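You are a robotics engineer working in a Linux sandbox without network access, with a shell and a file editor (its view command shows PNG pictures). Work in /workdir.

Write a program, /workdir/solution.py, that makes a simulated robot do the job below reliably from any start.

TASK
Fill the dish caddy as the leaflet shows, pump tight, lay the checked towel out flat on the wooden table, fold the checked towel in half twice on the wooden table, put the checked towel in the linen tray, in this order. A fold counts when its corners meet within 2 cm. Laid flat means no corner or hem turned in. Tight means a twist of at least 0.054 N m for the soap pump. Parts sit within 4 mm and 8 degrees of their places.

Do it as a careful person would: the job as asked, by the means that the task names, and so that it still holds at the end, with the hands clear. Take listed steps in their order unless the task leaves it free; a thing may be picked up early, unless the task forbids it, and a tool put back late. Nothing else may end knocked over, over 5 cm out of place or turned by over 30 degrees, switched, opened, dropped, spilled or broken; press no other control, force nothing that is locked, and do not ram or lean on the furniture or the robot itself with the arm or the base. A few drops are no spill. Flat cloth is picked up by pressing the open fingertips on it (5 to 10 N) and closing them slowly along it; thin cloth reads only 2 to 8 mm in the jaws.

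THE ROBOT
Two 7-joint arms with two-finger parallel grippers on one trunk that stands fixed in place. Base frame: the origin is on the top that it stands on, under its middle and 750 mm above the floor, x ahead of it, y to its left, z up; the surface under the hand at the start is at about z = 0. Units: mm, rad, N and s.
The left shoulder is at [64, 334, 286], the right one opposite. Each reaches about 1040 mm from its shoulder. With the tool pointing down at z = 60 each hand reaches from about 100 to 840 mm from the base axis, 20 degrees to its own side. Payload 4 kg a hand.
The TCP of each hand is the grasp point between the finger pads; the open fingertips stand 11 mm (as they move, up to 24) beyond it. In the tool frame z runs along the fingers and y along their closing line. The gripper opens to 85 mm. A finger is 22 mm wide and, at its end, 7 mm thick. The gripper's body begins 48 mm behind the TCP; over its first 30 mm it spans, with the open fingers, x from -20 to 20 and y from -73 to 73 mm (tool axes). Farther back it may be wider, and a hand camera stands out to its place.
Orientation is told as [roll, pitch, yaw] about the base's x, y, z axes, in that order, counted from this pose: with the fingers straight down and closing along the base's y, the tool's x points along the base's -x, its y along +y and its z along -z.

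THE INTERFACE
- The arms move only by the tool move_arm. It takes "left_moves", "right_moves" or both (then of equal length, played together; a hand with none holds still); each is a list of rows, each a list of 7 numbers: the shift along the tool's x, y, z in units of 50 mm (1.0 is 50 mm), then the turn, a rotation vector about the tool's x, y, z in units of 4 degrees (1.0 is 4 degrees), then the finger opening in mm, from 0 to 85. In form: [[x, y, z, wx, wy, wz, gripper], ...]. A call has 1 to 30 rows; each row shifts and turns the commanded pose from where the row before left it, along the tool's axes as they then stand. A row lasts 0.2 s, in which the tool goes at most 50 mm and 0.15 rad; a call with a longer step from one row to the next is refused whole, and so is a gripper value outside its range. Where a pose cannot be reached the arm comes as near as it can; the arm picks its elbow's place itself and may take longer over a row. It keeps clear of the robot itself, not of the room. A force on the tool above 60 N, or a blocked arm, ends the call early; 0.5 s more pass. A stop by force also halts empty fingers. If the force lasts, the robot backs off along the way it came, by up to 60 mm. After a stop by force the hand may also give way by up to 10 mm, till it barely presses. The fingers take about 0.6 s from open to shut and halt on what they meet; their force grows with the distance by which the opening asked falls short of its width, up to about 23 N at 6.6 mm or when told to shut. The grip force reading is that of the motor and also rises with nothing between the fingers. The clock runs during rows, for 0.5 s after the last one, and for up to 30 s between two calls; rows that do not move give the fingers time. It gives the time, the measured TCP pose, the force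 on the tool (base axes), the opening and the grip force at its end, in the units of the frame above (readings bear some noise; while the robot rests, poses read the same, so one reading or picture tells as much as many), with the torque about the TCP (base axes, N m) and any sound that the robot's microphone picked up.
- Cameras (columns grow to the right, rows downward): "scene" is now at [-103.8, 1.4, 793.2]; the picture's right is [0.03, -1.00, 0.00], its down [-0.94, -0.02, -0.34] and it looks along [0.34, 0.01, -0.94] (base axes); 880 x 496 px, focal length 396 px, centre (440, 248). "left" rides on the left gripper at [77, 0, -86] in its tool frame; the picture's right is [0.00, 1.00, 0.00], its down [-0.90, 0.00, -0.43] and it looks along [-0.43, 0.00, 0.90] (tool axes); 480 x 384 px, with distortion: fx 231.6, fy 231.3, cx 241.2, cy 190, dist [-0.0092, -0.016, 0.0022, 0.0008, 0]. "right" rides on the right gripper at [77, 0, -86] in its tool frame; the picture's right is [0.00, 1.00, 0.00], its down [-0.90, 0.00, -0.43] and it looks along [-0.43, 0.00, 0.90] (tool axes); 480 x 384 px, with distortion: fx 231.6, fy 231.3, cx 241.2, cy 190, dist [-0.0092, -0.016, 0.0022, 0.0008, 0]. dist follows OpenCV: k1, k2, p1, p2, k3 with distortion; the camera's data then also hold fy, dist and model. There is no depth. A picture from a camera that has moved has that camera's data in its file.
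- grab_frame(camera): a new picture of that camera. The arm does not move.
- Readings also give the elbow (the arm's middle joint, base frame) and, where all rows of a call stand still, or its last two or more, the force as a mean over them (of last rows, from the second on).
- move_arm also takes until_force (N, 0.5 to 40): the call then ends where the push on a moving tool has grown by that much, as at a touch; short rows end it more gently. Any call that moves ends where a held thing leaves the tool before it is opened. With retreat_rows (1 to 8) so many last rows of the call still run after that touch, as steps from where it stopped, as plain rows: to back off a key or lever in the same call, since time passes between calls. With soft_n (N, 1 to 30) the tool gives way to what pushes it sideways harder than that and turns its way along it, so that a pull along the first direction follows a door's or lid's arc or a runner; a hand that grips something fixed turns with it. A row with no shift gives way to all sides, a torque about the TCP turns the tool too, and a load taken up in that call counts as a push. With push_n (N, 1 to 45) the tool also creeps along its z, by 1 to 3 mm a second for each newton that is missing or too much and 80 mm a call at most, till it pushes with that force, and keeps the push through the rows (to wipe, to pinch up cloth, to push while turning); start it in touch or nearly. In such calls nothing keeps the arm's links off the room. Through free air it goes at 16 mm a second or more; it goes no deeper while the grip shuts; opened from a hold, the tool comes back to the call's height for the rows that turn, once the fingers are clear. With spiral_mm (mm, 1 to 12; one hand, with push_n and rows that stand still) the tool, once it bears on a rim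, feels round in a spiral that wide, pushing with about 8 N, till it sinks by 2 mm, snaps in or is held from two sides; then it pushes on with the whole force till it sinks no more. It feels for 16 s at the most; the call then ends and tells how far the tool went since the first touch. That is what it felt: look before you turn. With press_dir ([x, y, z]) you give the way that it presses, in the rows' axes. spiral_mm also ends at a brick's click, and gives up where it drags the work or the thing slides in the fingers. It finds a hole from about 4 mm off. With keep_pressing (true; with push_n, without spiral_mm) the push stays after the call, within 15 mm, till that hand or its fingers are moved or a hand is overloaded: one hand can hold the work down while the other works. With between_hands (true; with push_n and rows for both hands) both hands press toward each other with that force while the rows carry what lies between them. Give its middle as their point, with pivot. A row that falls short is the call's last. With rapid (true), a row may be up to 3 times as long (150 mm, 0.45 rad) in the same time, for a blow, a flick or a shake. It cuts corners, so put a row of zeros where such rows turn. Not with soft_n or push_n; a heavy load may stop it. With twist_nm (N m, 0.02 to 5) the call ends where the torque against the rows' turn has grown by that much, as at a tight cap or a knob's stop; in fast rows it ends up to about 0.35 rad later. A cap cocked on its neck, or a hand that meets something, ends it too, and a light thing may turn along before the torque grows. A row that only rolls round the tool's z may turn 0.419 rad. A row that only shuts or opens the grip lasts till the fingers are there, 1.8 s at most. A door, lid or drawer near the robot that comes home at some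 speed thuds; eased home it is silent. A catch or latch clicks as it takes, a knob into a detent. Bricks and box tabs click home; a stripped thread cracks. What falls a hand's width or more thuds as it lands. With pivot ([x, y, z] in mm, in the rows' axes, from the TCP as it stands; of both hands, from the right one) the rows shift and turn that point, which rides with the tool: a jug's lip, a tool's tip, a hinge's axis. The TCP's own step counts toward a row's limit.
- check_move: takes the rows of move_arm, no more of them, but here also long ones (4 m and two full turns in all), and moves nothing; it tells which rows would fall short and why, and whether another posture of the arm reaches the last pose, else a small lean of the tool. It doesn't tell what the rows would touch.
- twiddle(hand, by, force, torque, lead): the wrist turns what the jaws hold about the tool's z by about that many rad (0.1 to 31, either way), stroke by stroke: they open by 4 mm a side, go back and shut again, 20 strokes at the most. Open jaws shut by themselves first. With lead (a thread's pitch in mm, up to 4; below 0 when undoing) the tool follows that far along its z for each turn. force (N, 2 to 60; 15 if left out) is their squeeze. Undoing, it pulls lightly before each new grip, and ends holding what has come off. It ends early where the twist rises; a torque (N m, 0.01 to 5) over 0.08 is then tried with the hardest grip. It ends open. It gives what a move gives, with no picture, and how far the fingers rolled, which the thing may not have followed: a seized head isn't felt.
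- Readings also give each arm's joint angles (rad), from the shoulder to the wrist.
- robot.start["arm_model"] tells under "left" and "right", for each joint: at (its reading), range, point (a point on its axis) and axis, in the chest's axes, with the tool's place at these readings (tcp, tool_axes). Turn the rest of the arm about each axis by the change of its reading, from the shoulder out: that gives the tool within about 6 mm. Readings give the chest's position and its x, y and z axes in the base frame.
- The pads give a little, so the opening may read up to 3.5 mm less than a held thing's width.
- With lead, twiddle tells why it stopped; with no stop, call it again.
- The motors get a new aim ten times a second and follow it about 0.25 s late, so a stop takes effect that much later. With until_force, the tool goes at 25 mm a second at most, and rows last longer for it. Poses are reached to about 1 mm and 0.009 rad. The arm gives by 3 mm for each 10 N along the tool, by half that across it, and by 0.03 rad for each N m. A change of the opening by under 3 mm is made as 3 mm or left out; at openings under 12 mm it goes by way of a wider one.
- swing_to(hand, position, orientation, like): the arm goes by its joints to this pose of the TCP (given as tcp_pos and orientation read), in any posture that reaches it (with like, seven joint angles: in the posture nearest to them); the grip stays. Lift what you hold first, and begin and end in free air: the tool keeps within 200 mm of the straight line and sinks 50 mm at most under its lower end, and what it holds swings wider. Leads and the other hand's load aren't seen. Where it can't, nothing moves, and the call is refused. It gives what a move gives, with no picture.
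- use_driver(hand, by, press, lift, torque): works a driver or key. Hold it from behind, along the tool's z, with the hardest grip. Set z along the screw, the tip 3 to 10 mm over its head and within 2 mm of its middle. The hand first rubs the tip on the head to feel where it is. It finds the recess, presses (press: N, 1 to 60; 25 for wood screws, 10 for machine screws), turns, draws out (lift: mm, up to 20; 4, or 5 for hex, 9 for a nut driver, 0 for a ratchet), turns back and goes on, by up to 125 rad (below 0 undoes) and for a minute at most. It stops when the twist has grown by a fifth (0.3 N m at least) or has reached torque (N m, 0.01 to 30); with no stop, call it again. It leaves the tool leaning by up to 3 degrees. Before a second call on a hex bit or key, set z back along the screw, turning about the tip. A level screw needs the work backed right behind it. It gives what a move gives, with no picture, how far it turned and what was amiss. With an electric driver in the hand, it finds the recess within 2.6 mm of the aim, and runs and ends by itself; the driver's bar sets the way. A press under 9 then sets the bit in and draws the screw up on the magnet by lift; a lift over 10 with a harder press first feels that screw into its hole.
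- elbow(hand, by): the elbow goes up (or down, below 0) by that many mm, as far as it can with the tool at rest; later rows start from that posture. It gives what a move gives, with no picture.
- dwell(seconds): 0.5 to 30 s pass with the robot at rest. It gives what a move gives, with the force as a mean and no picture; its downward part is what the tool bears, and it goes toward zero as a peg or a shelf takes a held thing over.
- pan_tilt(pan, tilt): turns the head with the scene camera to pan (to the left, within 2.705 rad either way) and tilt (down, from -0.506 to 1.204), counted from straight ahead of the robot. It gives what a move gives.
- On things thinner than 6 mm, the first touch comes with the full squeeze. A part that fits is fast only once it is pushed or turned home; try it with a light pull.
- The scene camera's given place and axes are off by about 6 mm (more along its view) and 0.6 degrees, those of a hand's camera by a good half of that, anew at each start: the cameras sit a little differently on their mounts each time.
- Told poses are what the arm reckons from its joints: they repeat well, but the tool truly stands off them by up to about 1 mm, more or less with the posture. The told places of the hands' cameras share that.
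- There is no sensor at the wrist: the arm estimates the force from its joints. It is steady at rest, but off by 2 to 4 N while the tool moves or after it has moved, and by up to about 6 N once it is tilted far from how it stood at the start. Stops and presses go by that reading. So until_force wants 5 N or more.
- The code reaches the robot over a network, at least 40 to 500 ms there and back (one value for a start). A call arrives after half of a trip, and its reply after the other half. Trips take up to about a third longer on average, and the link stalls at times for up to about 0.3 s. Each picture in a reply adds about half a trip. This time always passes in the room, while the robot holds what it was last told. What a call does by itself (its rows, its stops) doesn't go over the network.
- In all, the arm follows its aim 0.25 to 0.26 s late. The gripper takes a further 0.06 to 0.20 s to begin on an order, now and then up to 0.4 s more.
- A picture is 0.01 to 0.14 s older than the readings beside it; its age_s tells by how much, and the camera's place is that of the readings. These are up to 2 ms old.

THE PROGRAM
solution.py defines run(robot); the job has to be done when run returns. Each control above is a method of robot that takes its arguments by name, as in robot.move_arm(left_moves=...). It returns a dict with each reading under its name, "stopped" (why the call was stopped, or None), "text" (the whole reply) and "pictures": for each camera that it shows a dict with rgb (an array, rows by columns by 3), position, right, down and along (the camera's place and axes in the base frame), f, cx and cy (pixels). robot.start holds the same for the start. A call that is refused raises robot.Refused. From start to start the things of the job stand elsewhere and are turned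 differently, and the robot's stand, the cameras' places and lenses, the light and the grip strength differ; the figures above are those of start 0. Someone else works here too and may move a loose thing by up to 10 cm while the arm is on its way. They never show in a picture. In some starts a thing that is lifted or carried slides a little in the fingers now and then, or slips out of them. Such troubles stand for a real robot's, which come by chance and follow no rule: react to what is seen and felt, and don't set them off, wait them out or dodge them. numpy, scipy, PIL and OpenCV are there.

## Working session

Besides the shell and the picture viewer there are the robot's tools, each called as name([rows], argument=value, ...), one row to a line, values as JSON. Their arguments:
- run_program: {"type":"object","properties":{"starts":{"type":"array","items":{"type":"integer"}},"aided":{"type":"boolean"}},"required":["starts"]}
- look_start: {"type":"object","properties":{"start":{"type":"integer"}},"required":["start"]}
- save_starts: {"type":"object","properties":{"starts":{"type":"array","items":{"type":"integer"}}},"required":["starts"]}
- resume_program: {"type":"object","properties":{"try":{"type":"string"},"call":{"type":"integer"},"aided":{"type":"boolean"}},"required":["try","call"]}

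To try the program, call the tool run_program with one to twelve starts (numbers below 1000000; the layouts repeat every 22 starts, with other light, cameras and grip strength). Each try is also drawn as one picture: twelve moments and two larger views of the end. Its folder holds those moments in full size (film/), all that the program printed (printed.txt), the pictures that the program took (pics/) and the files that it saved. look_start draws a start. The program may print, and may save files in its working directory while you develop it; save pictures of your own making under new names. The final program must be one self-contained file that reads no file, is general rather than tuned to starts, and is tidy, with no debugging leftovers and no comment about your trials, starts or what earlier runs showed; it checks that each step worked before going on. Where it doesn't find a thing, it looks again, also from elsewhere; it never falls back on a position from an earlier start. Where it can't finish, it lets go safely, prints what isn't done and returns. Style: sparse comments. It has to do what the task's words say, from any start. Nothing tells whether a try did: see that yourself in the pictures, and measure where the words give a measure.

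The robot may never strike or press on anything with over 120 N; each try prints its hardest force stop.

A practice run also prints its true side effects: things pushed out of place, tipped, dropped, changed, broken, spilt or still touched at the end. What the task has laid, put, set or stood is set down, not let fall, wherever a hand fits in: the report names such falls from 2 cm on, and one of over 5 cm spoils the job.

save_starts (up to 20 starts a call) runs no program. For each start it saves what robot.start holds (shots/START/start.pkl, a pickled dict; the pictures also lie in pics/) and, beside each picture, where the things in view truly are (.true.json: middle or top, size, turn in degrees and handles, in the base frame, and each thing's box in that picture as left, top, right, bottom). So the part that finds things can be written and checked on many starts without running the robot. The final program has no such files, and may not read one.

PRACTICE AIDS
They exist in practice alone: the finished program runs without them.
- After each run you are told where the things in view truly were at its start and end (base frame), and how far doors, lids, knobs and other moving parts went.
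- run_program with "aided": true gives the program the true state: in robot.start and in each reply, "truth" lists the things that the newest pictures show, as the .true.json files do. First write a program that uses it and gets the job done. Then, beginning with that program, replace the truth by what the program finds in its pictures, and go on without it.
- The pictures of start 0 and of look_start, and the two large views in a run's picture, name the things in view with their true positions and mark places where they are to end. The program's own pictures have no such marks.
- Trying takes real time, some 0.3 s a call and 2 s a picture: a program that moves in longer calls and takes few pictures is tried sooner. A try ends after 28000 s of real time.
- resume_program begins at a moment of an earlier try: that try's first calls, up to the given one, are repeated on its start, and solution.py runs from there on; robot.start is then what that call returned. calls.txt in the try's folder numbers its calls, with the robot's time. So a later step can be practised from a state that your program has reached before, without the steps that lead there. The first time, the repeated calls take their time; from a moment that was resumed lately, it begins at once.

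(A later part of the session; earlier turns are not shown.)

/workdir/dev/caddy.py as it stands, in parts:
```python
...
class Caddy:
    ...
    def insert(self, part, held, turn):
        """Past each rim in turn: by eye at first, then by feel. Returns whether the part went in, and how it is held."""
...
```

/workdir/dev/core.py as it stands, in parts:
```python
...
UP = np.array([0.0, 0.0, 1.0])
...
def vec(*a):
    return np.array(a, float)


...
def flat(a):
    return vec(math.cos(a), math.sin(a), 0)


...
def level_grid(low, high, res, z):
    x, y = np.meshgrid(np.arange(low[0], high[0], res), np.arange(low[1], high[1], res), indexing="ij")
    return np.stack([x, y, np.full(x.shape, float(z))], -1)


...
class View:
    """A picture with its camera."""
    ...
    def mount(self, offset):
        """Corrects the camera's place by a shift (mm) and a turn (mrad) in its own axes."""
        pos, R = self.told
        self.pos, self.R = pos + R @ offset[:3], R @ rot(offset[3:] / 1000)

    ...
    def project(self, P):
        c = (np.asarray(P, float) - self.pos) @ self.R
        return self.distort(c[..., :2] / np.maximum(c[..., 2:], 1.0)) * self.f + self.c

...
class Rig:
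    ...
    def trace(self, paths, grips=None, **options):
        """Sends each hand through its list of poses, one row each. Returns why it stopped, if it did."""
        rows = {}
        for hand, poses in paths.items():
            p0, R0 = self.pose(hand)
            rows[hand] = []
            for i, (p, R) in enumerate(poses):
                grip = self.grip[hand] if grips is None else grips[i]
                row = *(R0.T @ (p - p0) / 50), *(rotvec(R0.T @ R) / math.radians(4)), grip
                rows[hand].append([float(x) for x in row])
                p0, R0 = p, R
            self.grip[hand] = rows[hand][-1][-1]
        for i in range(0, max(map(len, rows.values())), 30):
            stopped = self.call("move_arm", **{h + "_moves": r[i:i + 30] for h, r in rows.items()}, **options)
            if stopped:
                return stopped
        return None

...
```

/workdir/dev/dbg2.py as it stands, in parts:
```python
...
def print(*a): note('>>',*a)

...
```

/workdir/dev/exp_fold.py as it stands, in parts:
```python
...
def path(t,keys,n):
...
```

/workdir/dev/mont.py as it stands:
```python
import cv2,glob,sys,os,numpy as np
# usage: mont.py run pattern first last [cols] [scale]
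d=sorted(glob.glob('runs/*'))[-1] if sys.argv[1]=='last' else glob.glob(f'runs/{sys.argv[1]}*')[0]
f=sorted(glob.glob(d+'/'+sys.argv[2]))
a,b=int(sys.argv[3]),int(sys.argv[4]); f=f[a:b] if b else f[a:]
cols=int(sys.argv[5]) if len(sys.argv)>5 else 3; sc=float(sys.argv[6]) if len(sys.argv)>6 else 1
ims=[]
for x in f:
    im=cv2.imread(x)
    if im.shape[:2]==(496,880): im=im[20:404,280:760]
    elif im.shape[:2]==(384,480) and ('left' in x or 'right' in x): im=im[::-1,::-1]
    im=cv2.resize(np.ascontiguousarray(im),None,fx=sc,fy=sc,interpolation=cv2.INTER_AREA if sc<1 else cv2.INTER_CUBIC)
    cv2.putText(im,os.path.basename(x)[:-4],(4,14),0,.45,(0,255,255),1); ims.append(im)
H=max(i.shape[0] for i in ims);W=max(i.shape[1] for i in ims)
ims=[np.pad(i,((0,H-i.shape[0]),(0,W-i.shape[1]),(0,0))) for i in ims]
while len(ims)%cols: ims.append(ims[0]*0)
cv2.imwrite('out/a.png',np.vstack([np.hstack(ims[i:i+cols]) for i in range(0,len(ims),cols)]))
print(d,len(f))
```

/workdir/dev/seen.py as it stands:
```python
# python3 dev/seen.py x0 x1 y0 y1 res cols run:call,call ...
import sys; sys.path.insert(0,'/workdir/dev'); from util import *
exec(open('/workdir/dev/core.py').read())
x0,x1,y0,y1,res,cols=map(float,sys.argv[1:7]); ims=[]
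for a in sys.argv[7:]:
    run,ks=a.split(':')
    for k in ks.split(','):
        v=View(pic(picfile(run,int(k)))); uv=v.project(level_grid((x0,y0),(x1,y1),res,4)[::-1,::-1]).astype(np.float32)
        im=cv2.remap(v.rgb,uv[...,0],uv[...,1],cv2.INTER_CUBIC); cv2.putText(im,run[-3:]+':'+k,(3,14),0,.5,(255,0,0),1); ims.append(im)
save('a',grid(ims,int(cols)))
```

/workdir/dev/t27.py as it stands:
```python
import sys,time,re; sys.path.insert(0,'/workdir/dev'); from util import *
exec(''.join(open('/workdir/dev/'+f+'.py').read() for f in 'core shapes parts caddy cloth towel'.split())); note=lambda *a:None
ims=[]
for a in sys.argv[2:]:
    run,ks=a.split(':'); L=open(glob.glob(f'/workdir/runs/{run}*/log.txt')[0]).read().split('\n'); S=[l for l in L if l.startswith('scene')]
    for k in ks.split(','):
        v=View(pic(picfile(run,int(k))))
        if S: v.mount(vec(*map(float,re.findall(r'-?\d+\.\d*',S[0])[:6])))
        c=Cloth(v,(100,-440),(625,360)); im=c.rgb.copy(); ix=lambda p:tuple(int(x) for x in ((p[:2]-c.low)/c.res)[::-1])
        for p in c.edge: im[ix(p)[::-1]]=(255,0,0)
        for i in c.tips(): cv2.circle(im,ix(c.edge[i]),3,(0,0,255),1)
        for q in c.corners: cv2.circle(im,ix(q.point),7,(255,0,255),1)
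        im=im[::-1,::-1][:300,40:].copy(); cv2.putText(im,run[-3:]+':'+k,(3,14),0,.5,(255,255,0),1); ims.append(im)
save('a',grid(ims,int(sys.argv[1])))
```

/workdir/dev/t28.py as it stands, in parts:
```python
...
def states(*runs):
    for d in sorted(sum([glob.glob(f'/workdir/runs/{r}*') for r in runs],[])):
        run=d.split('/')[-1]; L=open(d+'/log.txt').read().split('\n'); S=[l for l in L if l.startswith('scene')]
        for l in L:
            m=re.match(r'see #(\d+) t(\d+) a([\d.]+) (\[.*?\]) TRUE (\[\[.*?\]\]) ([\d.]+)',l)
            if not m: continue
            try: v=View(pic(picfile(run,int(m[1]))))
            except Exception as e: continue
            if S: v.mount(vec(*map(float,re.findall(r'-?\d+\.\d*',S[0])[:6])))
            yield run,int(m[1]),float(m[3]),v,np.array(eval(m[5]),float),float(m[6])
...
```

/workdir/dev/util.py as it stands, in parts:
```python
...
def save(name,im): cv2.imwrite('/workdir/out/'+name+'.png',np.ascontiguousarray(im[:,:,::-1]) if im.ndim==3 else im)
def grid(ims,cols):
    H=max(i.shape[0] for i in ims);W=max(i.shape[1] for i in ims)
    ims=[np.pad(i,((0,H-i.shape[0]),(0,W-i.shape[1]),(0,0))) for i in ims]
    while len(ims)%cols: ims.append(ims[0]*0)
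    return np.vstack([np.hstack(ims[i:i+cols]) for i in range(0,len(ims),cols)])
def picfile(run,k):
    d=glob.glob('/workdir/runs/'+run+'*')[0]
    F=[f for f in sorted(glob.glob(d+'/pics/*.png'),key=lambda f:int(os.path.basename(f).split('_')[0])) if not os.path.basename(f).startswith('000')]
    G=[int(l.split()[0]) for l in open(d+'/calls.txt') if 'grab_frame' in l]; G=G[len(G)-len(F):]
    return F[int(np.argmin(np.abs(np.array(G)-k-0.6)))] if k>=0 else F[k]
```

```bash
cd /workdir; python3 dev/sum.py 099 | cut -c1-2600
```

```text
== 099_start1
slide#31 draw_out#41(a.23 c0) spread#57(a.29 c1) spread#77(a.56 c1) !the pinch missed the cloth lay_out#91(a.64 c2) fold_once#108(a1.00 c4 d-6,-5,-9,-3 z9 R-7,-4,-5,6,7) push_out#126(a.51 c4 G9,13 [[197,-86,1],[532,-90,1],[539,-84,1],[207,-86,9]] R6,-1,8,-3,4) fold_again#140(a.51 c4 G9,13 [[250,-110,1],[585,-118,-1],[593,-113,0],[260,-111,9]] R8,-3,8,-3,4) draw_out#160(a.27 c3 G21 x[-8,10,-6,4] y[-3,1,6,-3] z[1,12,11,5] LOOSE R-2,15,-1,9,3) draw_out#176(a.21 c2) draw_out#192(a.20 c0 G35 x[-6,-8,14,-2] y[-19,16,9,-6] z[1,1,2,1]) draw_out#209(a.30 c1) draw_out#225(a.24 c0) spread#241(a.27 c0) spread#259(a.41 c2) spread#279(a.46 c2) lay_out#301(a.80 c2) fold_once#320(a1.00 c4 d-6,0,-11,-8 z2 R-12,2,-4,3,5) spread#338(a.52 c4 G8,9 [[541,-84,3],[208,-86,3],[200,-86,1],[533,-89,3]] R16,-2,7,-2,4) spread#363(a.68 c2) !stopped in row 3 (right hand): the held thing left the tool spread#385(a.37 c0) spread#406(a.60 c3) !stopped in row 1 (right hand): the held thing left the tool lay_out#430(a.84 c3) smooth#451(a.99 c4 d-5,-2,-17,-5 z8 R-5,2,-16,3,6) fold_once#462(a1.01 c4 d0,4,-5,-3 z3 R-5,2,-1,5,4) push_out#482(a.51 c4 G11,15 [[194,-88,4],[530,-91,1],[540,-87,3],[209,-88,4]] R5,-1,10,0,3) fold_again#494(a.51 c4 G10,15 [[247,-113,5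],[583,-121,1],[592,-117,2],[262,-113,4]] R8,-3,10,-1,3) draw_out#513(a.27 c3 G30 x[-14,16,-2,0] y[-2,0,4,-3] z[3,8,7,2] LOOSE R-2,18,3,10,3) draw_out#529(a.22 c1) draw_out#545(a.23 c1 G46 x[-26,1,20,4] y[0,15,-5,-10] z[1,7,1,1]) !FAILED the towel could not be put away t1165 (a.23 c1 G46 x[-26,1,20,4] y[0,15,-5,-10] z[1,7,1,1])
== 099_start10
draw_out#31(a.28 c0) slide#47 draw_out#57(a.12 c0) spread#73(a.30 c2) !stopped in row 18 (left hand): the held thing left the tool spread#92(a.36 c0) spread#110(a.47 c2) spread#130(a.58 c2) !stopped in row 3 (left hand): the held thing left the tool spread#149(a.43 c1) spread#169(a.55 c3) !the pinch missed the cloth spread#183(a.56 c3) spread#205(a.67 c1) lay_out#227(a.81 c3) !stopped in row 18 (left hand): the held thing left the tool spread#247(a.33 c1) !stopped in row 3 (left hand): the held thing left the tool spread#259(a.32 c0) !stopped in row 3 (right hand): the held thing left the tool spread#271(a.32 c0) spread#294(a.59 c2) skim#320(a.96 c3 d-15,-5,-29,-28 z17 R-39,6,-14,3,5) smooth#332(a.94 c3 d-19,-4,-43,-34 z16 R-37,6,-24,-12,9) skim#345(a.95 c3 d-19,0,-33,-28 z16 R-41,5,-14,-7,6) SHORT #350 l goal[202.4 140.   31.9] at[209.4 141.3  91.9] dR1.26 q[ 3.1 -0.6  1.8  2.5  1.1  0.7 -1.7] r goal !the left hand fell short of its goal lay_out#356(a.95 c3 d-19,0,-33,-28 z16 R-41,5,-14,-7,6) !stopped in row 3 (right hand): the held thing left the tool SHORT #371 l goal[ 380.  -254.9   45. ] at[428.6  42.3 367.9] dR2.41 q[ 3.1 -0.7  1.7  1.2  0.6  1.8  0.3] ['l skim#375(a.94 c2 d-23,-1,-45,-27 z16 R-38,4,-24,-6,7) smooth#391(a.95 c3 d-18,-1,-33,-27 z16 R-40,3,-17,-3,5) skim#401(a.97 c3 d-12,4,-33,-7 z6 R-21,4,-20,-3,7) lay_out#413(a.96 c3 d-21,4,-30,-13 z6 R-28,7,-17,-8,6) !stopped in row 3 (left hand): the held thing left the tool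 spread#432(a.40 c1) spread#456(a.85 c2) spread#479(a.78 c2) spread#506(a.81 c3) !a hand fell short of its goal spread#527(a.84 c3) !a hand fell short of its goal draw_out#548(a.23 c0) !the pinch missed the cloth !FAILED the towel could not be put away t1271 (a.23 c0)
== 099_start12
slide#31 draw_out#41(a.24 c0) spread#58(a.33 c1) spread#76(a.46 c2) !the pinch missed the cloth spread#90(a.47 c3) !stopped in row 3 (left hand): the held thing left the tool spread#102(a.47 c2) draw_out#120(a.28 c1) spread#136(a.34 c0) draw_out#154(a.54 c2) spread#171(a.31 c0) !the pinch missed the cloth spread#185(a.30 c1) !the pinch missed the cloth spread#199(a.30 c0) spread#220(a.47 c2) spread#240(a.44 c2) !stopped in row 3 (left hand): the held thing left the tool spread#251(a.44 c2) lay_out#273(a.72 c2) lay_out#290(a.94 c4 d-55,-6,-17,-3 z17 R0,-33,-8,-6,8) smooth#307(a.98 c4 d-40,-1,-18,-9 z8 R0,-5,-10,-3,17) smooth#317(a.99 c4 d-30,3,-5,-5 z9 R1,-12,-5,4,10) smooth#328(a1.00 c4 d-27,2,-8,2 z10 R-2,2,-4,2,14) lay_out#338(a1.00 c4 d-28,3,-5,-1 z9 R1,-7,-3,4,12) !stopped in row 1 (left hand): the held thing left the tool spread#362(a.49 c0) !the pinch missed the cloth spread#376(a.49 c0) lay_out#398(a.85 c2) lay_out#415(a.91 c4) lay_out#432(a.86 c4) lay_out#449(a.94 c3 d-66,-49,-48,-7 z6 R-11,-31,-1,-4,10) skim#466(a.96 c3 d-40,-38,-47,-8 z8 R-10,-16,-1,-1,15) !stopped in row 4 (left hand): the held thing left the tool draw_out#481(a.50 c4) !FAILED the towel could not be put away t1013 (a.50 c4)
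== 099_start2
slide#29 draw_out#39(a.22 c0) spread#56(a.35 c0) spread#76(a.53 c2) !stopped in row 3 (right hand): the held thing left the tool spread#87(a.53 c2) spread#105(a.46 c2) lay_out#127(a.86 c4) smooth#144(a.99 c4 d-19,-18,-9,-6 z9 R3,-1,-17,-2,9) fold_once#156(a1.03 c4 d-1,0,-8,-2 z9 R3,5,1,6,5) push_out#174(a.52 c4 G4,12 [[212,-88,11],[540,-87,1],[542,-83,1],[206,-90,1]] R9,0,7,2,3) fold_again#186(a.51 c4 G7,12 [[261,-112,11],[589,-122,0],[589,-117,-5],[255,-113,1]] R9,-1,3,1,2) push_out#205(a.27 c4 G11 x[6,-5,-2,1] y[-2,0,4,-3] z[6,7,8,1] R1,10,4,6,3) slide#218 stow#228(a.27 c4 G12 x[6,-6,-1,1] y[-2,0,4,-3] z[7,8,8,1] R-2,13,3,7,3) slide#250 !DONE t573 (a.31 c3 G10 x[0,-2,0,2] y[2,-5,1,2] z[10,11,12,5])
== 099_start4
slide#31 draw_out#41(a.25 c1) spread#57(a.33 c0) spread#79(a.50 c1) spread#99(a.47 c1) spread#119(a.43 c1) spread#139(a.46 c1) spread#160(a.46 c1) draw_out#181(a.42 c1) spread#197(a.39 c2) spread#220(a.47 c2) lay_out#246(a.91 c3) !the pinch missed the cloth skim#262(a.89 c2) lay_out#277(a.89 c4) skim#294(a1.01 c3 d-10,-3,-16,-2 z10 R-4,2,-3,5,5) lay_out#305(a.75 c3) skim#322(a1.01 c4 d-5,-3,-20,-3 z12 R-4,3,-4,1,5) lay_out#334(a.93 c3) fold_once#351(a1.01 c4 d-3,-1,-12,-5 z12 R-5,4,-7,2,4) push_out#369(a.51 c4 G5,11 [[203,-86,11],[533,-89,6],[535,-86,2],[199,-87,1]] R8,-3,6,1,3) push_out#382(a.51 c4 G5,11 [[258,-116,11],[588,-123,4],[590,-120,1],[253,-117,1]] R9,-3,1,0,4) fold_again#394(a.51 c4 G5,11 [[260,-113,11],[588,-123,3],[591,-120,1],[255,-114,1]] R6,-4,-2,0,4) push_out#413(a.26 c4 G10 x[2,-4,4,-2] y[-1,0,2,-2] z[7,8,9,1] R-4,8,1,3,2) slide#428 stow#438(a.26 c4 G10 x[2,-4,4,-2] y[-1,0,2,-1] z[6,7,9,1] R-5,9,2,7,2) slide#460 !DONE t1022 (a.31 c1 G17 x[1,-3,0,1] y[-2,-6,12,-4] z[11,12,12,5])
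== 099_start6
slide#29 draw_out#39(a.23 c0) spread#56(a.40 c0) spread#76(a.62 c2) spread#96(a.42 c1) spread#114(a.42 c1) spread#132(a.51 c2) lay_out#156(a.82 c2) skim#173(a.99 c3 d-9,-1,-22,-6 z7 R-4,-2,-12,2,7) fold_once#186(a.99 c4 d-9,3,-17,-6 z7 R-4,-1,-12,2,9) push_out#204(a.51 c3 G4,17 [[544,-85,3],[208,-90,8],[210,-88,5],[543,-68,1]] R11,0,8,-7,7) draw_out#216(a.52 c4 G4,18 [[589,-118,2],[253,-109,8],[255,-107,5],[589,-100,0]] R5,-3,16,-3,6) draw_out#232(a.32 c1) draw_out#248(a.29 c0) spread#264(a.38 c0) spread#282(a.54 c2) spread#305(a.43 c2) !stopped in row 3 (right hand): the held thing left the tool spread#321(a.42 c1) spread#342(a.53 c2) smooth#365(a.96 c3 d-39,4,-13,-2 z6 R-33,-18,-8,14,19) SHORT #372 l goal[219.9 174.5  97. ] at[219.2 174.8  96.8] dR0.00 q[ 1.4  0.3  0.6  2.5 -0.2  0.5 -2.1] r goal !the right hand fell short of its goal SHORT #376 l goal[370.  415.5 290. ] at[370.4 416.  290.2] dR0.00 q[ 1.6 -0.2  1.6  1.9  0.3  1.3 -1.6] r goal fold_once#379(a1.01 c4 d1,5,-10,-3 z6 R-4,-2,-2,8,6) push_out#399(a.51 c4 G6,8 [[199,-90,7],[531,-87,3],[539,-86,1],[200,-88,1]] R7,-2,7,-4,2) fold_again#413(a.51 c4 G6,11 [[254,-125,7],[586,-121,1],[592,-121,-8],[255,-123,1]] R6,-4,4,-5,3) push_out#433(a.26 c4 G12 x[-4,2,4,-2] y[-1,1,-1,0] z[9,12,12,1] R-2,4,-1,7,2) slide#446 stow#456(a.26 c4 G12 x[-4,2,4,-2] y[-1,1,-1,0] z[9,12,12,1] R-3,6,-1,10,2) !the fingers missed the cloth slide#478 draw_out#488(a.23 c4 G17 x[-6,3,8,-5] y[0,0,-2,2] z[9,11,11,1]) draw_out#504(a.29 c1) draw_out#520(a.26 c0) !FAILED the towel could not be put away t1121 (a.26 c0)
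== 099_start7
slide#29 draw_out#40(a.22 c0) spread#57(a.31 c1) spread#75(a.45 c1) lay_out#97(a.84 c3) smooth#114(a1.00 c4 d-9,1,-9,-2 z20 R-8,7,-6,1,6) fold_once#124(a1.02 c4 d1,4,0,2 z3 R-1,6,-3,3,3) push_out#142(a.51 c4 G6,6 [[197,-88,6],[532,-89,1],[538,-89,3],[202,-92,6]] R9,-2,8,-1,3) fold_again#156(a.52 c4 G5,6 [[249,-113,6],[584,-125,1],[589,-125,3],[254,-117,6]] R12,-3,9,-2,3) push_out#175(a.27 c4 G15 x[-5,10,-4,0] y[0,1,2,-4] z[5,8,6,6] R-2,12,0,7,2) slide#190 stow#201(a.27 c4 G16 x[-6,10,-4,0] y[0,1,3,-3] z[5,8,6,5] R-4,17,0,11,3) SHORT #208 l goal[566.1 105.8  -1.3] at[572.  107.3  41.1] dR0.06 q[ 3.1 -1.5  1.7  1.   1.2  1.8  0.7] r goal !the left hand fell short of its goal SHORT #209 l goal[572.  107.3 111.1] at[573.6 109.   75.7] dR0.01 q[ 3.1 -1.4  1.7  1.   1.1  1.8  0.7] r goal SHORT #210 l goal[573.6 109.  150. ] at[573.6 109.8  99.9] dR0.01 q[ 3.1 -1.4  1.7  0.9  1.1  1.8  0.7] r goal !the left hand fell short of its goal SHORT #211 l goal[573.6 109.8 169.9] at[574.4 111.8 113.6] dR0.01 q[ 3.1 -1.4  1.7  0.9  1.1  1.8  0.7] r goal SHORT #212 l goal[574.4 111.8 150. ] at[575.5 112.7 125.3] dR0.00 q[ 3.1 -1.3  1.7  0.9  1.1  1.9  0.7] r goal !the left hand fell short of its goal SHORT #213 l goal[575.5 112.7 195.3] at[575.8 114.1 137.2] dR0.01 q[ 3.1 -1.3  1.7  0.9  1.   1.9  0.7] r goal stow#217(a.27 c4 G16 x[-6,10,-4,0] y[0,1,3,-3] z[5,8,6,5] R-4,17,-1,11,2) SHORT #223 l goal[566.1 105.7  -1.3] at[571.7 106.8  33. ] dR0.05 q[ 3.1 -1.5  1.7  1.   1.2  1.7  0.7] r goal !the left hand fell short of its goal SHORT #224 l goal[571.7 106.8 103. ] at[572.6 108.6  68.3] dR0.01 q[ 3.1 -1.4  1.7  1.   1.1  1.8  0.7] r goal SHORT #225 l goal[572.6 108.6 150. ] at[573.1 109.6  88.2] dR0.01 q[ 3.1 -1.4  1.7  0.9  1.1  1.8  0.7] r goal !the left hand fell short of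 its goal SHORT #226 l goal[573.1 109.6 158.2] at[572.5 112.1 123. ] dR0.01 q[ 3.1 -1.3  1.7  0.9  1.   1.8  0.7] r goal stow#231(a.27 c4 G16 x[-6,10,-4,0] y[0,1,3,-3] z[5,8,6,5] R-4,17,0,11,3) SHORT #237 l goal[566.1 105.9  -1.3] at[566.5 107.9  14.7] dR0.03 q[ 3.1 -1.5  1.7  1.   1.2  1.8  0.7] r goal !the left hand fell short of its goal SHORT #238 l goal[566.5 107.9  84.7] at[568.2 110.2  61.5] dR0.00 q[ 3.1 -1.4  1.7  0.9  1.1  1.8  0.7] r goal SHORT #239 l goal[568.2 110.2 150. ] at[570.  111.9  95.4] dR0.02 q[ 3.1 -1.4  1.7  0.9  1.1  1.8  0.7] r goal !the left hand fell short of its goal SHORT #240 l goal[570.  111.9 165.4] at[570.1 113.6 108.9] dR0.01 q[ 3.1 -1.4  1.7  0.9  1.   1.8  0.7] r goal SHORT #241 l goal[570.1 113.6 150. ] at[570.7 114.2 122.4] dR0.00 q[ 3.1 -1.3  1.7  0.9  1.   1.9  0
== 099_start9
slide#30 draw_out#40(a.23 c0) spread#57(a.36 c0) spread#75(a.42 c2) spread#97(a.57 c2) !the pinch missed the cloth spread#111(a.57 c1) lay_out#134(a.83 c2) fold_once#151(a1.01 c4 d-2,0,-6,-5 z1 R-8,6,-1,2,4) push_out#169(a.51 c4 G2,4 [[542,-75,2],[207,-87,5],[206,-85,4],[539,-78,1]] R7,-2,8,-5,3) fold_again#183(a.51 c4 G3,4 [[590,-115,1],[256,-114,5],[254,-112,4],[588,-118,0]] R9,-5,9,-4,3) draw_out#203(a.25 c4 G14 x[-6,2,-1,5] y[6,-6,-2,2] z[5,5,4,7] R-2,0,-1,-6,8) draw_out#219(a.32 c2) draw_out#236(a.25 c0) spread#252(a.30 c0) spread#273(a.60 c1) lay_out#296(a.90 c4) fold_once#315(a1.01 c4 d-1,1,-8,-5 z7 R-5,6,-2,0,6) push_out#333(a.51 c4 G6,10 [[199,-89,4],[535,-85,2],[540,-82,2],[209,-88,5]] R9,0,6,-2,3) fold_again#345(a.51 c4 G6,10 [[251,-115,4],[587,-120,3],[592,-116,3],[261,-115,5]] R8,-4,6,-1,3) push_out#364(a.26 c4 G16 x[-6,9,-6,3] y[-2,0,4,-2] z[4,7,11,5] R-3,10,0,5,2) slide#380 stow#390(a.26 c4 G16 x[-6,10,-6,2] y[-2,0,5,-2] z[3,6,10,4] R-3,9,1,6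,3) slide#411 !DONE t972 (a.32 c1 G18 x[2,2,-4,0] y[-6,12,-3,-2] z[8,10,15,9])
```

```bash
cd /workdir; python3 dev/t27.py 4 099_start4:57,79,99,119,139,160,181,197,220,246 099_start12:76,102,120,136,154,171; grep -n "^see\|^pinch\|stretched\|^>>" runs/099_start4/log.txt | sed -n 1,48p | cut -c1-200
```

```text
4:see #31 t52 a0.25 [[104, -221]] TRUE [[305, -334, 1], [362, -233, 1], [162, -178, 1], [111, -226, 2]] 0.25 73.0
5:>> slide #31 [298.   77.3   0. ] 97.6 s0.81 [298.0, 77.0, 14.0] 98.0 -> [385.  370.8   0. ]
6:see #41 t75 a0.25 [[104, -221]] TRUE [[305, -334, 1], [362, -233, 1], [162, -178, 1], [111, -226, 2]] 0.25 73.0
7:>> draw_out #41
10:pinch #48 l[ 128. -207.] y209 w3.1/40.8
11:see #57 t117 a0.33 [] TRUE [[519, 164, 3], [492, 144, 1], [367, -76, 1], [373, -176, 3]] 0.33 44.0 GAPS [34]
12:>> spread #57
15:pinch #64 l[507. 137.] y-115 w2.3/33.0 r[ 403. -251.] y75 w3.6/40.7
16:stretched 460
17:see #69 t150 a0.47 [] TRUE [[329, 183, 39], [600, 78, -16], [376, -147, 1], [341, -230, 1]] 0.49 48.0
18:see #71 t152 a0.47 [[569, 79]] TRUE [[290, 180, 38], [568, 82, 1], [343, -144, 1], [307, -232, 1]] 0.48 47.0
19:see #73 t154 a0.47 [[541, 79]] TRUE [[262, 181, 38], [542, 81, 1], [311, -145, 1], [274, -229, 1]] 0.48 45.0
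20:see #79 t162 a0.50 [[537, 79]] TRUE [[266, 160, 25], [539, 83, 1], [312, -148, 1], [274, -232, 1]] 0.5 36.0
23:>> spread #79
26:pinch #86 l[272. 133.] y-85 w2.7/38.6 r[ 275. -294.] y101 w5.7/4.4
27:stretched 462
28:see #91 t196 a0.43 [[579, 111]] TRUE [[311, 184, 38], [578, 112, 1], [387, -131, 1], [363, -219, 12]] 0.44 52.0
29:see #93 t198 a0.42 [[536, 105]] TRUE [[273, 179, 39], [539, 106, 1], [342, -140, 1], [311, -218, 3]] 0.44 61.0
30:see #99 t206 a0.47 [[536, 104]] TRUE [[277, 170, 25], [539, 106, 1], [340, -139, 1], [308, -217, 2]] 0.47 44.0
33:>> spread #99
36:pinch #106 l[272. 149.] y-75 w3.1/15.0 r[ 296. -279.] y101 w3.6/10.6
37:stretched 452
38:see #111 t241 a0.42 [[575, 88]] TRUE [[324, 168, 45], [576, 90, 2], [386, -132, 1], [372, -215, 11]] 0.44 48.0
39:see #113 t243 a0.40 [[541, 88]] TRUE [[288, 165, 44], [542, 90, 1], [368, -137, 1], [344, -219, 18]] 0.43 44.0
40:see #119 t252 a0.43 [[541, 86]] TRUE [[276, 161, 30], [542, 89, 2], [368, -136, 1], [351, -211, 17]] 0.44 37.0
43:>> spread #119
46:pinch #126 l[282. 142.] y-73 w2.7/40.8 r[ 311. -285.] y101 w3.6/28.9
47:stretched 453
48:see #131 t281 a0.41 [[576, 89]] TRUE [[324, 165, 46], [575, 91, 3], [388, -128, 1], [388, -271, 1]] 0.43 48.0
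49:see #133 t283 a0.41 [[541, 88]] TRUE [[290, 161, 45], [542, 89, 3], [368, -134, 3], [354, -265, 1]] 0.43 45.0
50:see #139 t292 a0.46 [[540, 87]] TRUE [[245, 159, 27], [542, 89, 3], [368, -135, 1], [366, -266, 1]] 0.47 39.0
53:>> spread #139
56:pinch #146 l[284. 150.] y-69 w2.3/17.4 r[ 289. -276.] y97 w2.3/29.0
57:stretched 446
58:see #151 t324 a0.41 [[576, 90]] TRUE [[297, 179, 21], [576, 91, 3], [380, -128, 1], [383, -274, 1]] 0.44 57.0
59:see #153 t326 a0.40 [[541, 90]] TRUE [[259, 178, 20], [541, 93, 3], [362, -132, 1], [347, -283, 1]] 0.45 42.0
60:see #160 t338 a0.46 [[539, 90]] TRUE [[244, 171, 7], [541, 92, 3], [362, -132, 1], [350, -285, 1]] 0.47 36.0
63:>> spread #160
66:pinch #167 l[280. 155.] y-81 w3.1/38.7 r[ 296. -280.] y98 w2.7/39.6
67:stretched 461
68:see #172 t369 a0.37 [[563, 94], [355, 164]] TRUE [[310, 176, 22], [562, 96, 3], [403, -142, 1], [366, -286, 1]] 0.41 53.0
69:see #174 t371 a0.38 [[542, 101]] TRUE [[288, 175, 21], [543, 101, 3], [397, -145, 1], [350, -286, 1]] 0.41 45.0
70:see #181 t382 a0.42 [[541, 97]] TRUE [[275, 183, 1], [543, 99, 3], [396, -147, 1], [346, -287, 1]] 0.44 39.0
73:>> draw_out #181
76:pinch #188 l[517.  83.] y-150 w1.3/36.6
77:see #197 t416 a0.39 [[401, -267], [401, 207]] TRUE [[388, -46, 5], [399, -235, 19], [520, 167, 19], [481, 141, 1]] 0.39 34.0 GAPS [50]
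78:>> spread #197
81:pinch #206 l[517. 145.] y-126 w2.1/39.3 r[ 376. -243.] y77 w2.7/24.6
```

View /workdir/out/a.png

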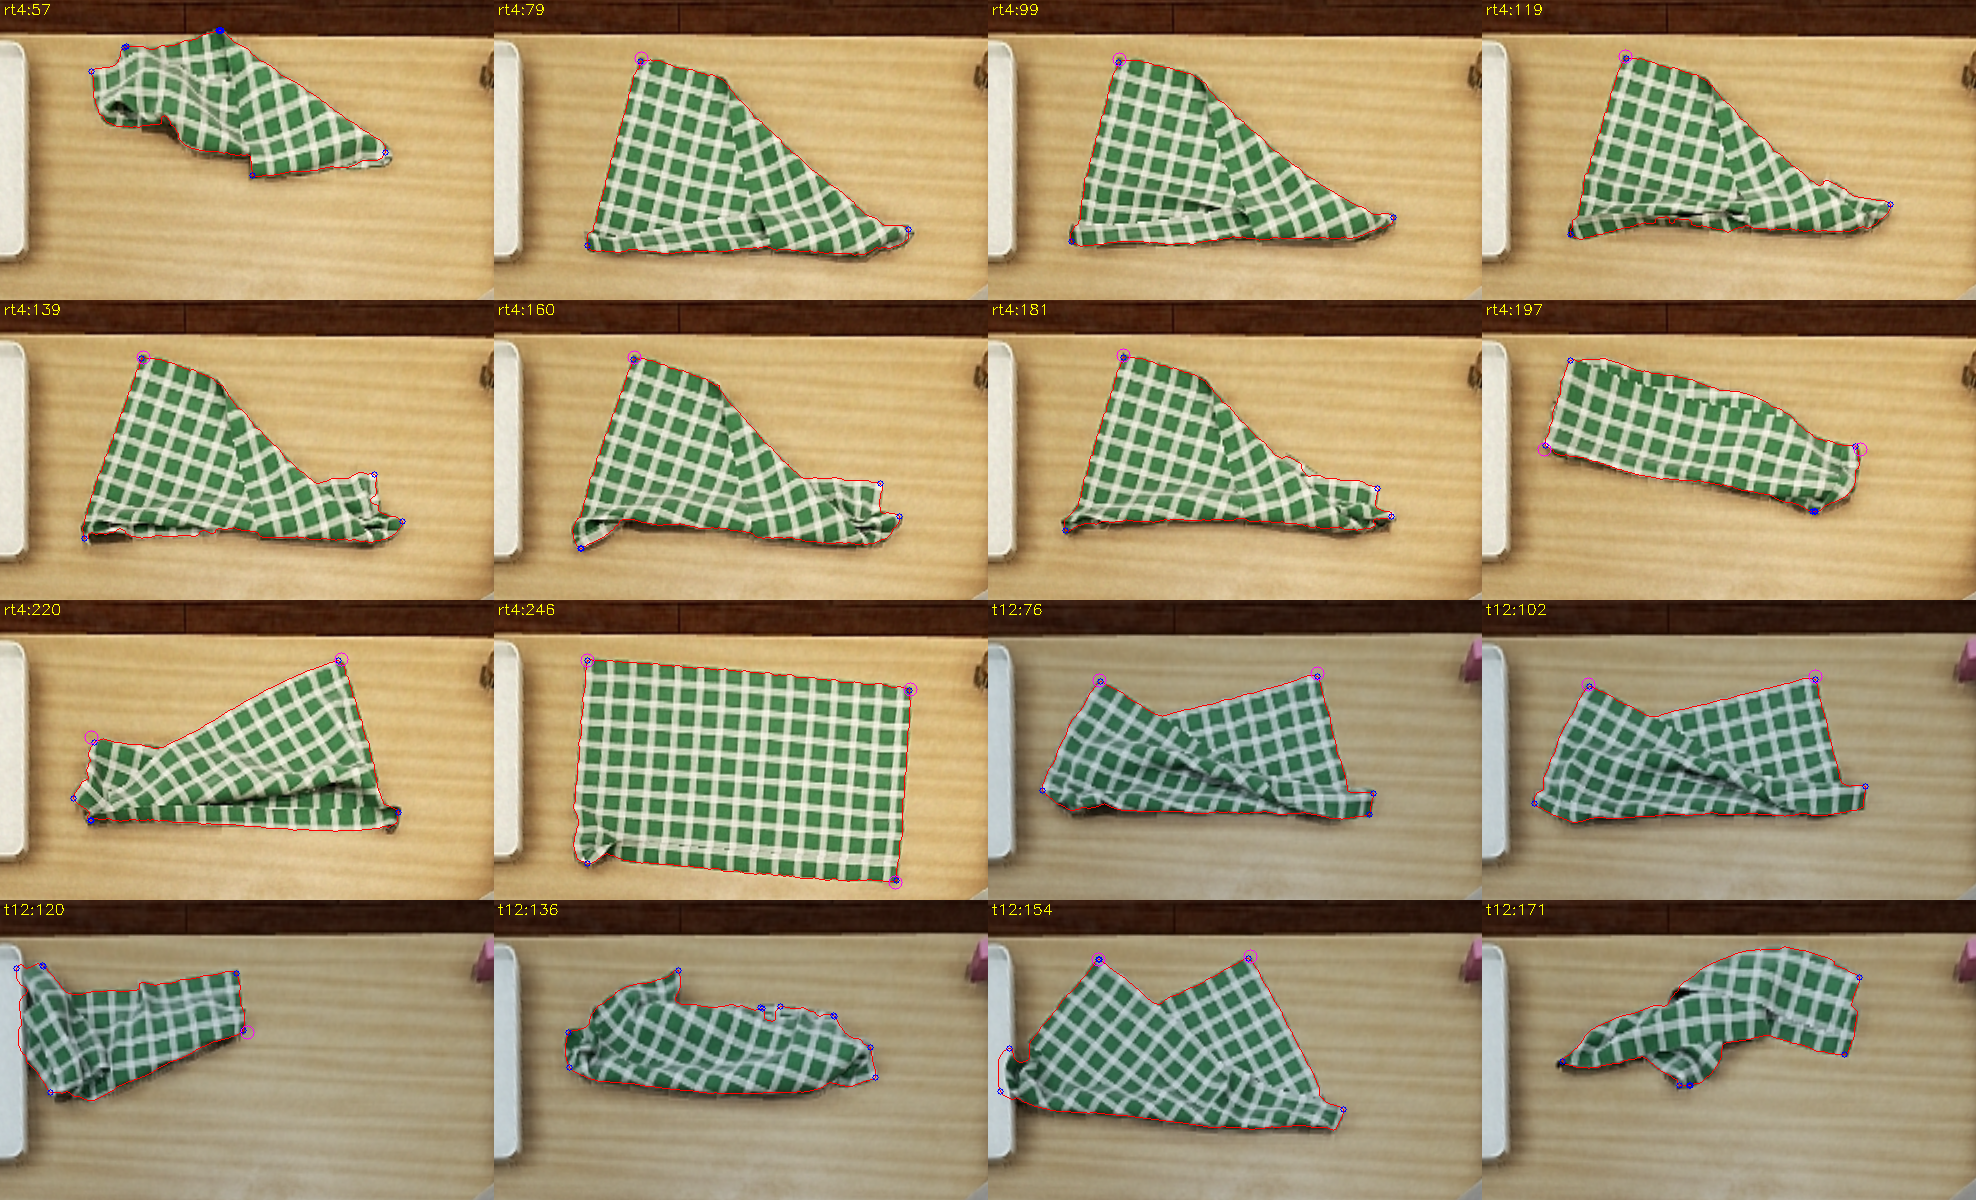

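```bash
cd /workdir; for d in runs/099_*; do grep -B4 -h "^>> towel: \(stopped\|the pinch\)" $d/log.txt | grep -v "^chk\|^moved\|^--\|^rect\|^see\|^tips" | cut -c1-170 | sed "s/^/${d#runs/099_start} /" | sed 's/move_arm//; s/the held thing left the tool.*/LEFT/; s/stopped in //' | grep -v ">> towel"; done
```

```text
1   MISS [2.4, 0.0]
1 pinch #87 l[504.  85.] y-113 w40.4/0.1 r[ 307. -300.] y80 w39.6/0.1
1   #365 t769 swing_to {'hand': 'left'} l[533.7 -58.5 330.3] F[ 2.8 -0.5  3. ] w40.0/0.1 
1 pinch #371 l[534. -59.] y-161 w2.4/20.9 r[ 243. -222.] y51 w0.0/13.8
1 stretched 468
10 >> spread #73
10 pinch #80 l[425. 141.] y-108 w12.4/17.4 r[ 398. -213.] y78 w2.3/24.8
10 >> spread #130
10 pinch #136 l[304. 209.] y136 w0.0/20.5 r[ 512. -149.] y123 w2.3/21.5
10   MISS [0.0, 2.3]
10 pinch #179 l[290. 142.] y-78 w40.0/0.0 r[ 515. -181.] y129 w40.5/0.0
10 >> lay_out #227
10 pinch #234 l[525. 105.] y170 w1.2/24.4 r[ 497. -287.] y171 w2.3/24.9
10 >> spread #247
10 pinch #253 l[399. 159.] y-114 w0.0/15.2 r[ 372. -279.] y76 w1.6/24.8
10 >> spread #259
10 pinch #265 l[401. 158.] y-107 w2.3/25.1 r[ 370. -282.] y75 w0.0/18.2
10   #358 t838 elbow {'hand': 'left', 'by': 88.7} l[464.7 212.8 140.2] F[ 0.1  0.6 -0.6] w36.3/0.0 
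10 pinch #362 l[464. 213.] y179 w12.0/0.1 r[ 499. -212.] y182 w22.1/0.1
10 >> lay_out #413
10 pinch #419 l[454. 219.] y179 w0.0/11.4 r[ 496. -205.] y180 w2.3/24.6
10   MISS [0.0]
10 pinch #559 l[534. 219.] y-170 w40.0/0.1
12   MISS [0.0, 2.7]
12 pinch #86 l[346. 191.] y-87 w40.0/0.1 r[ 323. -250.] y98 w39.6/0.0
12 >> spread #90
12 pinch #96 l[321. 192.] y-79 w0.0/21.1 r[ 330. -252.] y107 w3.6/24.7
12   MISS [10.0, 0.0]
12 pinch #181 l[384. 151.] y-79 w40.5/0.1 r[ 406. -220.] y61 w40.0/0.1
12   MISS [10.9, 0.0]
12 pinch #195 l[384. 158.] y-82 w39.6/0.1 r[ 401. -221.] y63 w40.0/0.1
12 >> spread #240
12 pinch #245 l[302. 175.] y-79 w12.8/0.0 r[ 321. -321.] y92 w13.3/1.3
12 >> lay_out #338
12 pinch #345 l[540. 167.] y170 w1.5/2.0 r[ 503. -277.] y176 w2.7/9.8
12   MISS [2.4, 0.0]
12 pinch #372 l[381. 169.] y-60 w40.5/0.2 r[ 507. -245.] y100 w40.0/0.1
12 >> skim #466
2 >> spread #76
2 pinch #81 l[293. 165.] y-69 w12.3/0.1 r[ 359. -273.] y82 w23.1/0.1
4   MISS [2.3, 0.8]
4 pinch #257 l[520. 139.] y178 w40.3/0.0 r[ 481. -300.] y171 w39.9/0.1
6 >> spread #305
6 pinch #312 l[284.  86.] y121 w2.3/16.0 r[ 281. -233.] y79 w0.0/16.5
9   MISS [5.2, 0.0]
9 pinch #107 l[296. 141.] y-78 w40.3/0.1 r[ 295. -268.] y86 w40.0/0.1
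```

```bash
cd /workdir; cat > dev/t30.py <<'E'
# missed pinches: the picture before, zoomed at the missing hand's spot
import sys,re; sys.path.insert(0,'/workdir/dev'); from util import *
exec(open('/workdir/dev/core.py').read())
ims=[];tot=0
for d in sorted(sum([glob.glob(f'/workdir/runs/{r}*') for r in sys.argv[1:]],[])):
    run=d.split('/')[-1]; L=open(d+'/log.txt').read().split('\n'); S=[l for l in L if l.startswith('scene')]; miss=None
    for l in L:
        if l.startswith('see'): k=int(re.match(r'see #(\d+)',l)[1])
        if 'MISS' in l: miss=eval(l.split('MISS')[1])
        if l.startswith('pinch'):
            H=re.findall(r'([lr])\[ *(-?\d+)\. +(-?\d+)\.\] y(-?\d+) w([\d.]+)',l); tot+=len(H)
            for i,(h,x,y,yaw,w) in enumerate(H):
                w=miss[i] if miss else float(w)
                if w<1:
                    v=View(pic(picfile(run,k))); v.mount(vec(*map(float,re.findall(r'-?\d+\.\d*',S[0])[:6]))); p=vec(float(x),float(y),4)
                    uv=v.project(level_grid(p[:2]-70,p[:2]+70,.6,4)[::-1,::-1]).astype(np.float32); im=cv2.remap(v.rgb,uv[...,0],uv[...,1],cv2.INTER_CUBIC)
                    a=flat(math.radians(int(yaw))); b=np.cross(a,UP)
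                    for s in (1,-1): cv2.polylines(im,[np.array([[117-(q[1])/.6,117-(q[0])/.6] for q in (11*a+19*s*b,-11*a+19*s*b,-11*a+26*s*b,11*a+26*s*b)]).astype(np.int32)],True,(255,0,0),1)
                    cv2.putText(im,f'{run[9:]}:{k} {h}',(3,14),0,.5,(0,0,255),1); ims.append(im)
            miss=None
print(len(ims),tot); save('a',grid(ims,7))
E
python3 dev/t30.py 099
```

```text
16 233
```

View /workdir/out/a.png

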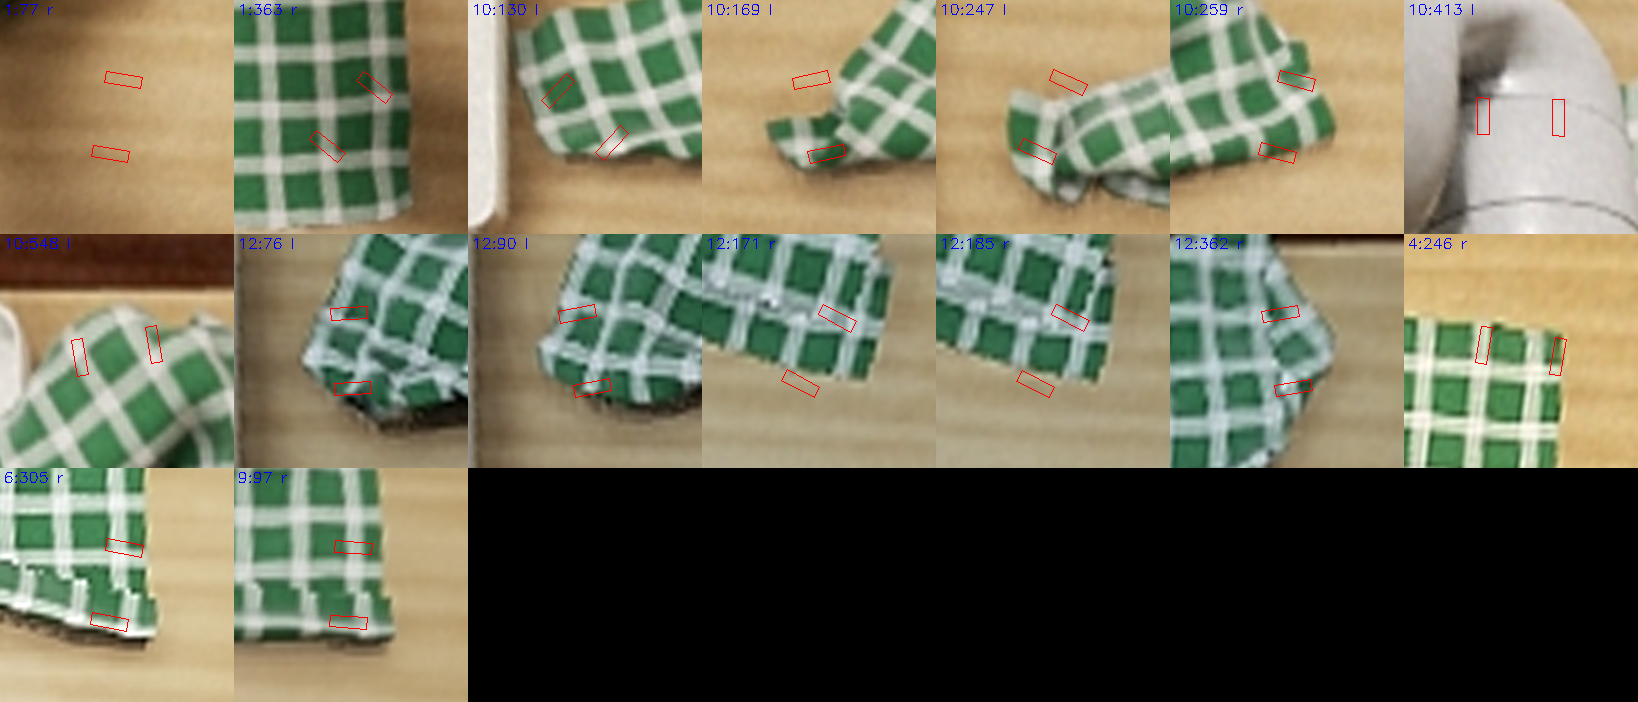

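```bash
cd /workdir; tail -32 runs/099_start12/log.txt | cut -c1-230; tail -22 runs/099_start12/calls.txt | cut -c1-200; python3 dev/mont.py 099_start12 'pics/*scene.png' -4 0 4 0.9
```

```text
moved? 0.000
pinch #422 l[271. 177.] y173 w2.4/25.7 r[ 262. -271.] y180 w3.6/25.9
see #432 t916 a0.86 [[209, -267], [501, -286], [499, 204], [207, 180]] TRUE [[501, 206, 1], [238, 167, 2], [237, -270, 1], [500, -289, 3]] 0.86 20.0
rect (492.0, 328.0) [-26.7 -33.5   3.  -45.3] stray 12.1
rect (492.0, 328.0) [-26.7 -33.5   3.  -45.3] stray 12.1
tips [[209.0, 184.0], [211.0, -274.0], [503.0, -287.0], [500.0, 207.0]] [False False False False] [-34.3 -36.1   2.3 -35.7]
>> lay_out #432
chk #435
moved? 0.000
pinch #439 l[488. 179.] y185 w2.4/21.5 r[ 491. -262.] y173 w2.7/3.6
see #449 t951 a0.94 [[244, -290], [542, -291], [549, 194]] TRUE [[547, 191, 6], [268, 158, 1], [274, -289, 1], [538, -297, 1]] 0.92 20.0
rect (492.0, 328.0) [-11.4 -30.8  -0.7  -3.6] stray 10.3
rect (492.0, 328.0) [-11.4 -30.8  -0.7  -3.6] stray 10.3
tips [[255.0, 189.0], [246.0, -293.0], [541.0, -293.0], [546.0, 196.0]] [ True False False False] [-10.  -33.6  -2.4 -36.3]
>> lay_out #449
chk #452
moved? 0.000
pinch #456 l[532. 170.] y171 w2.4/22.0 r[ 530. -268.] y179 w2.4/25.8
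see #466 t987 a0.96 [[238, -292], [542, -295], [555, 191]] TRUE [[553, 189, 8], [263, 160, 1], [249, -288, 1], [539, -298, 2]] 0.94 18.0
rect (492.0, 328.0) [ -9.7 -15.6  -1.3  -0.6] stray 14.7
rect (492.0, 328.0) [ -9.7 -15.6  -1.3  -0.6] stray 14.7
tips [[256.0, 193.0], [240.0, -295.0], [542.0, -295.0], [555.0, 193.0]] [ True False False False] [ -3.8 -26.1  -3.7 -28.9]
>> skim #466
chk #469
moved? 0.001
>> towel: stopped in row 4 (left hand): the held thing left the tool; the commanded pose is now the measured one
see #481 t1013 a0.50 [[220, -182], [448, -54], [414, 134], [181, 290]] TRUE [[395, 113, 1], [213, 283, 4], [240, -180, 4], [451, -57, 3]] 0.5 41.0
>> draw_out #481
chk #484
moved? 0.000
pinch #488 r[ 239. -161.] y227 w2.4/26.1
>> FAILED the towel could not be put away
477 1001.2 s move_arm
478 1002.6 s move_arm
479 1003.7 s move_arm
480 1005.3 s move_arm
481 1007.2 s move_arm
482 1008.5 s move_arm
483 1012.0 s move_arm
484 1012.9 s move_arm
485 1013.2 s grab_frame
486 1017.9 s move_arm
487 1018.8 s move_arm
488 1019.0 s grab_frame
489 1020.5 s move_arm
490 1022.4 s move_arm
491 1026.9 s move_arm
492 1028.2 s move_arm
493 1030.3 s move_arm
494 1033.6 s move_arm
495 1036.1 s move_arm
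496 1041.2 s move_arm
497 1043.1 s move_arm
498 1045.1 s move_arm
runs/099_start12 4
```

View /workdir/out/a.png

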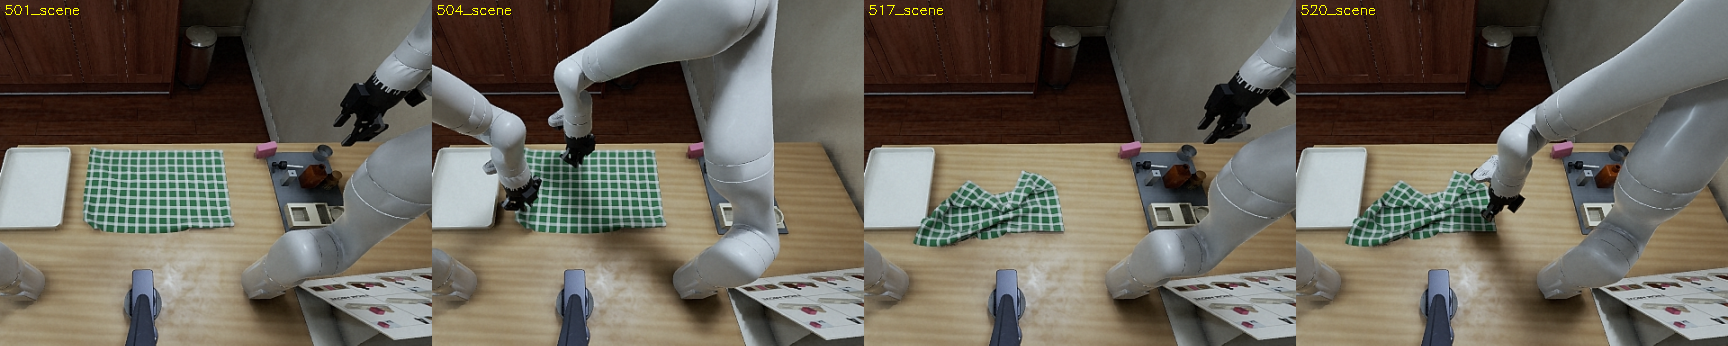

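```bash
cd /workdir; ls runs/099_start12 runs/099_start12/film; tail -12 runs/099_start12/printed.txt | cut -c1-400; python3 dev/seen.py 100 620 -100 500 1 2 099_start12:481,484; cp out/a.png out/b.png; python3 dev/mont.py 099_start12 'film/*' -2 0 2 0.8
```

```text
runs/099_start12:
calls.txt
film
film.png
log.txt
pics
printed.txt
solution.py

runs/099_start12/film:
00_0s.png
01_135s.png
02_347s.png
03_483s.png
04_600s.png
05_685s.png
06_720s.png
07_805s.png
08_880s.png
09_951s.png
10_993s.png
11_1045s.png
runs/099_start12 2
```

View /workdir/out/a.png

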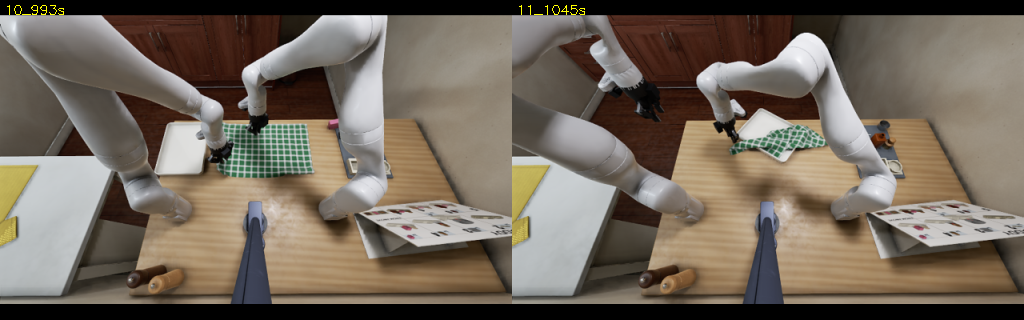

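```bash
cd /workdir; python3 dev/seen.py 170 600 -340 260 1.25 4 099_start12:273,290,307,338,398,415,432,466 099_start10:294,320,332,345,356,391,401,413
```

```text
(no output)
```

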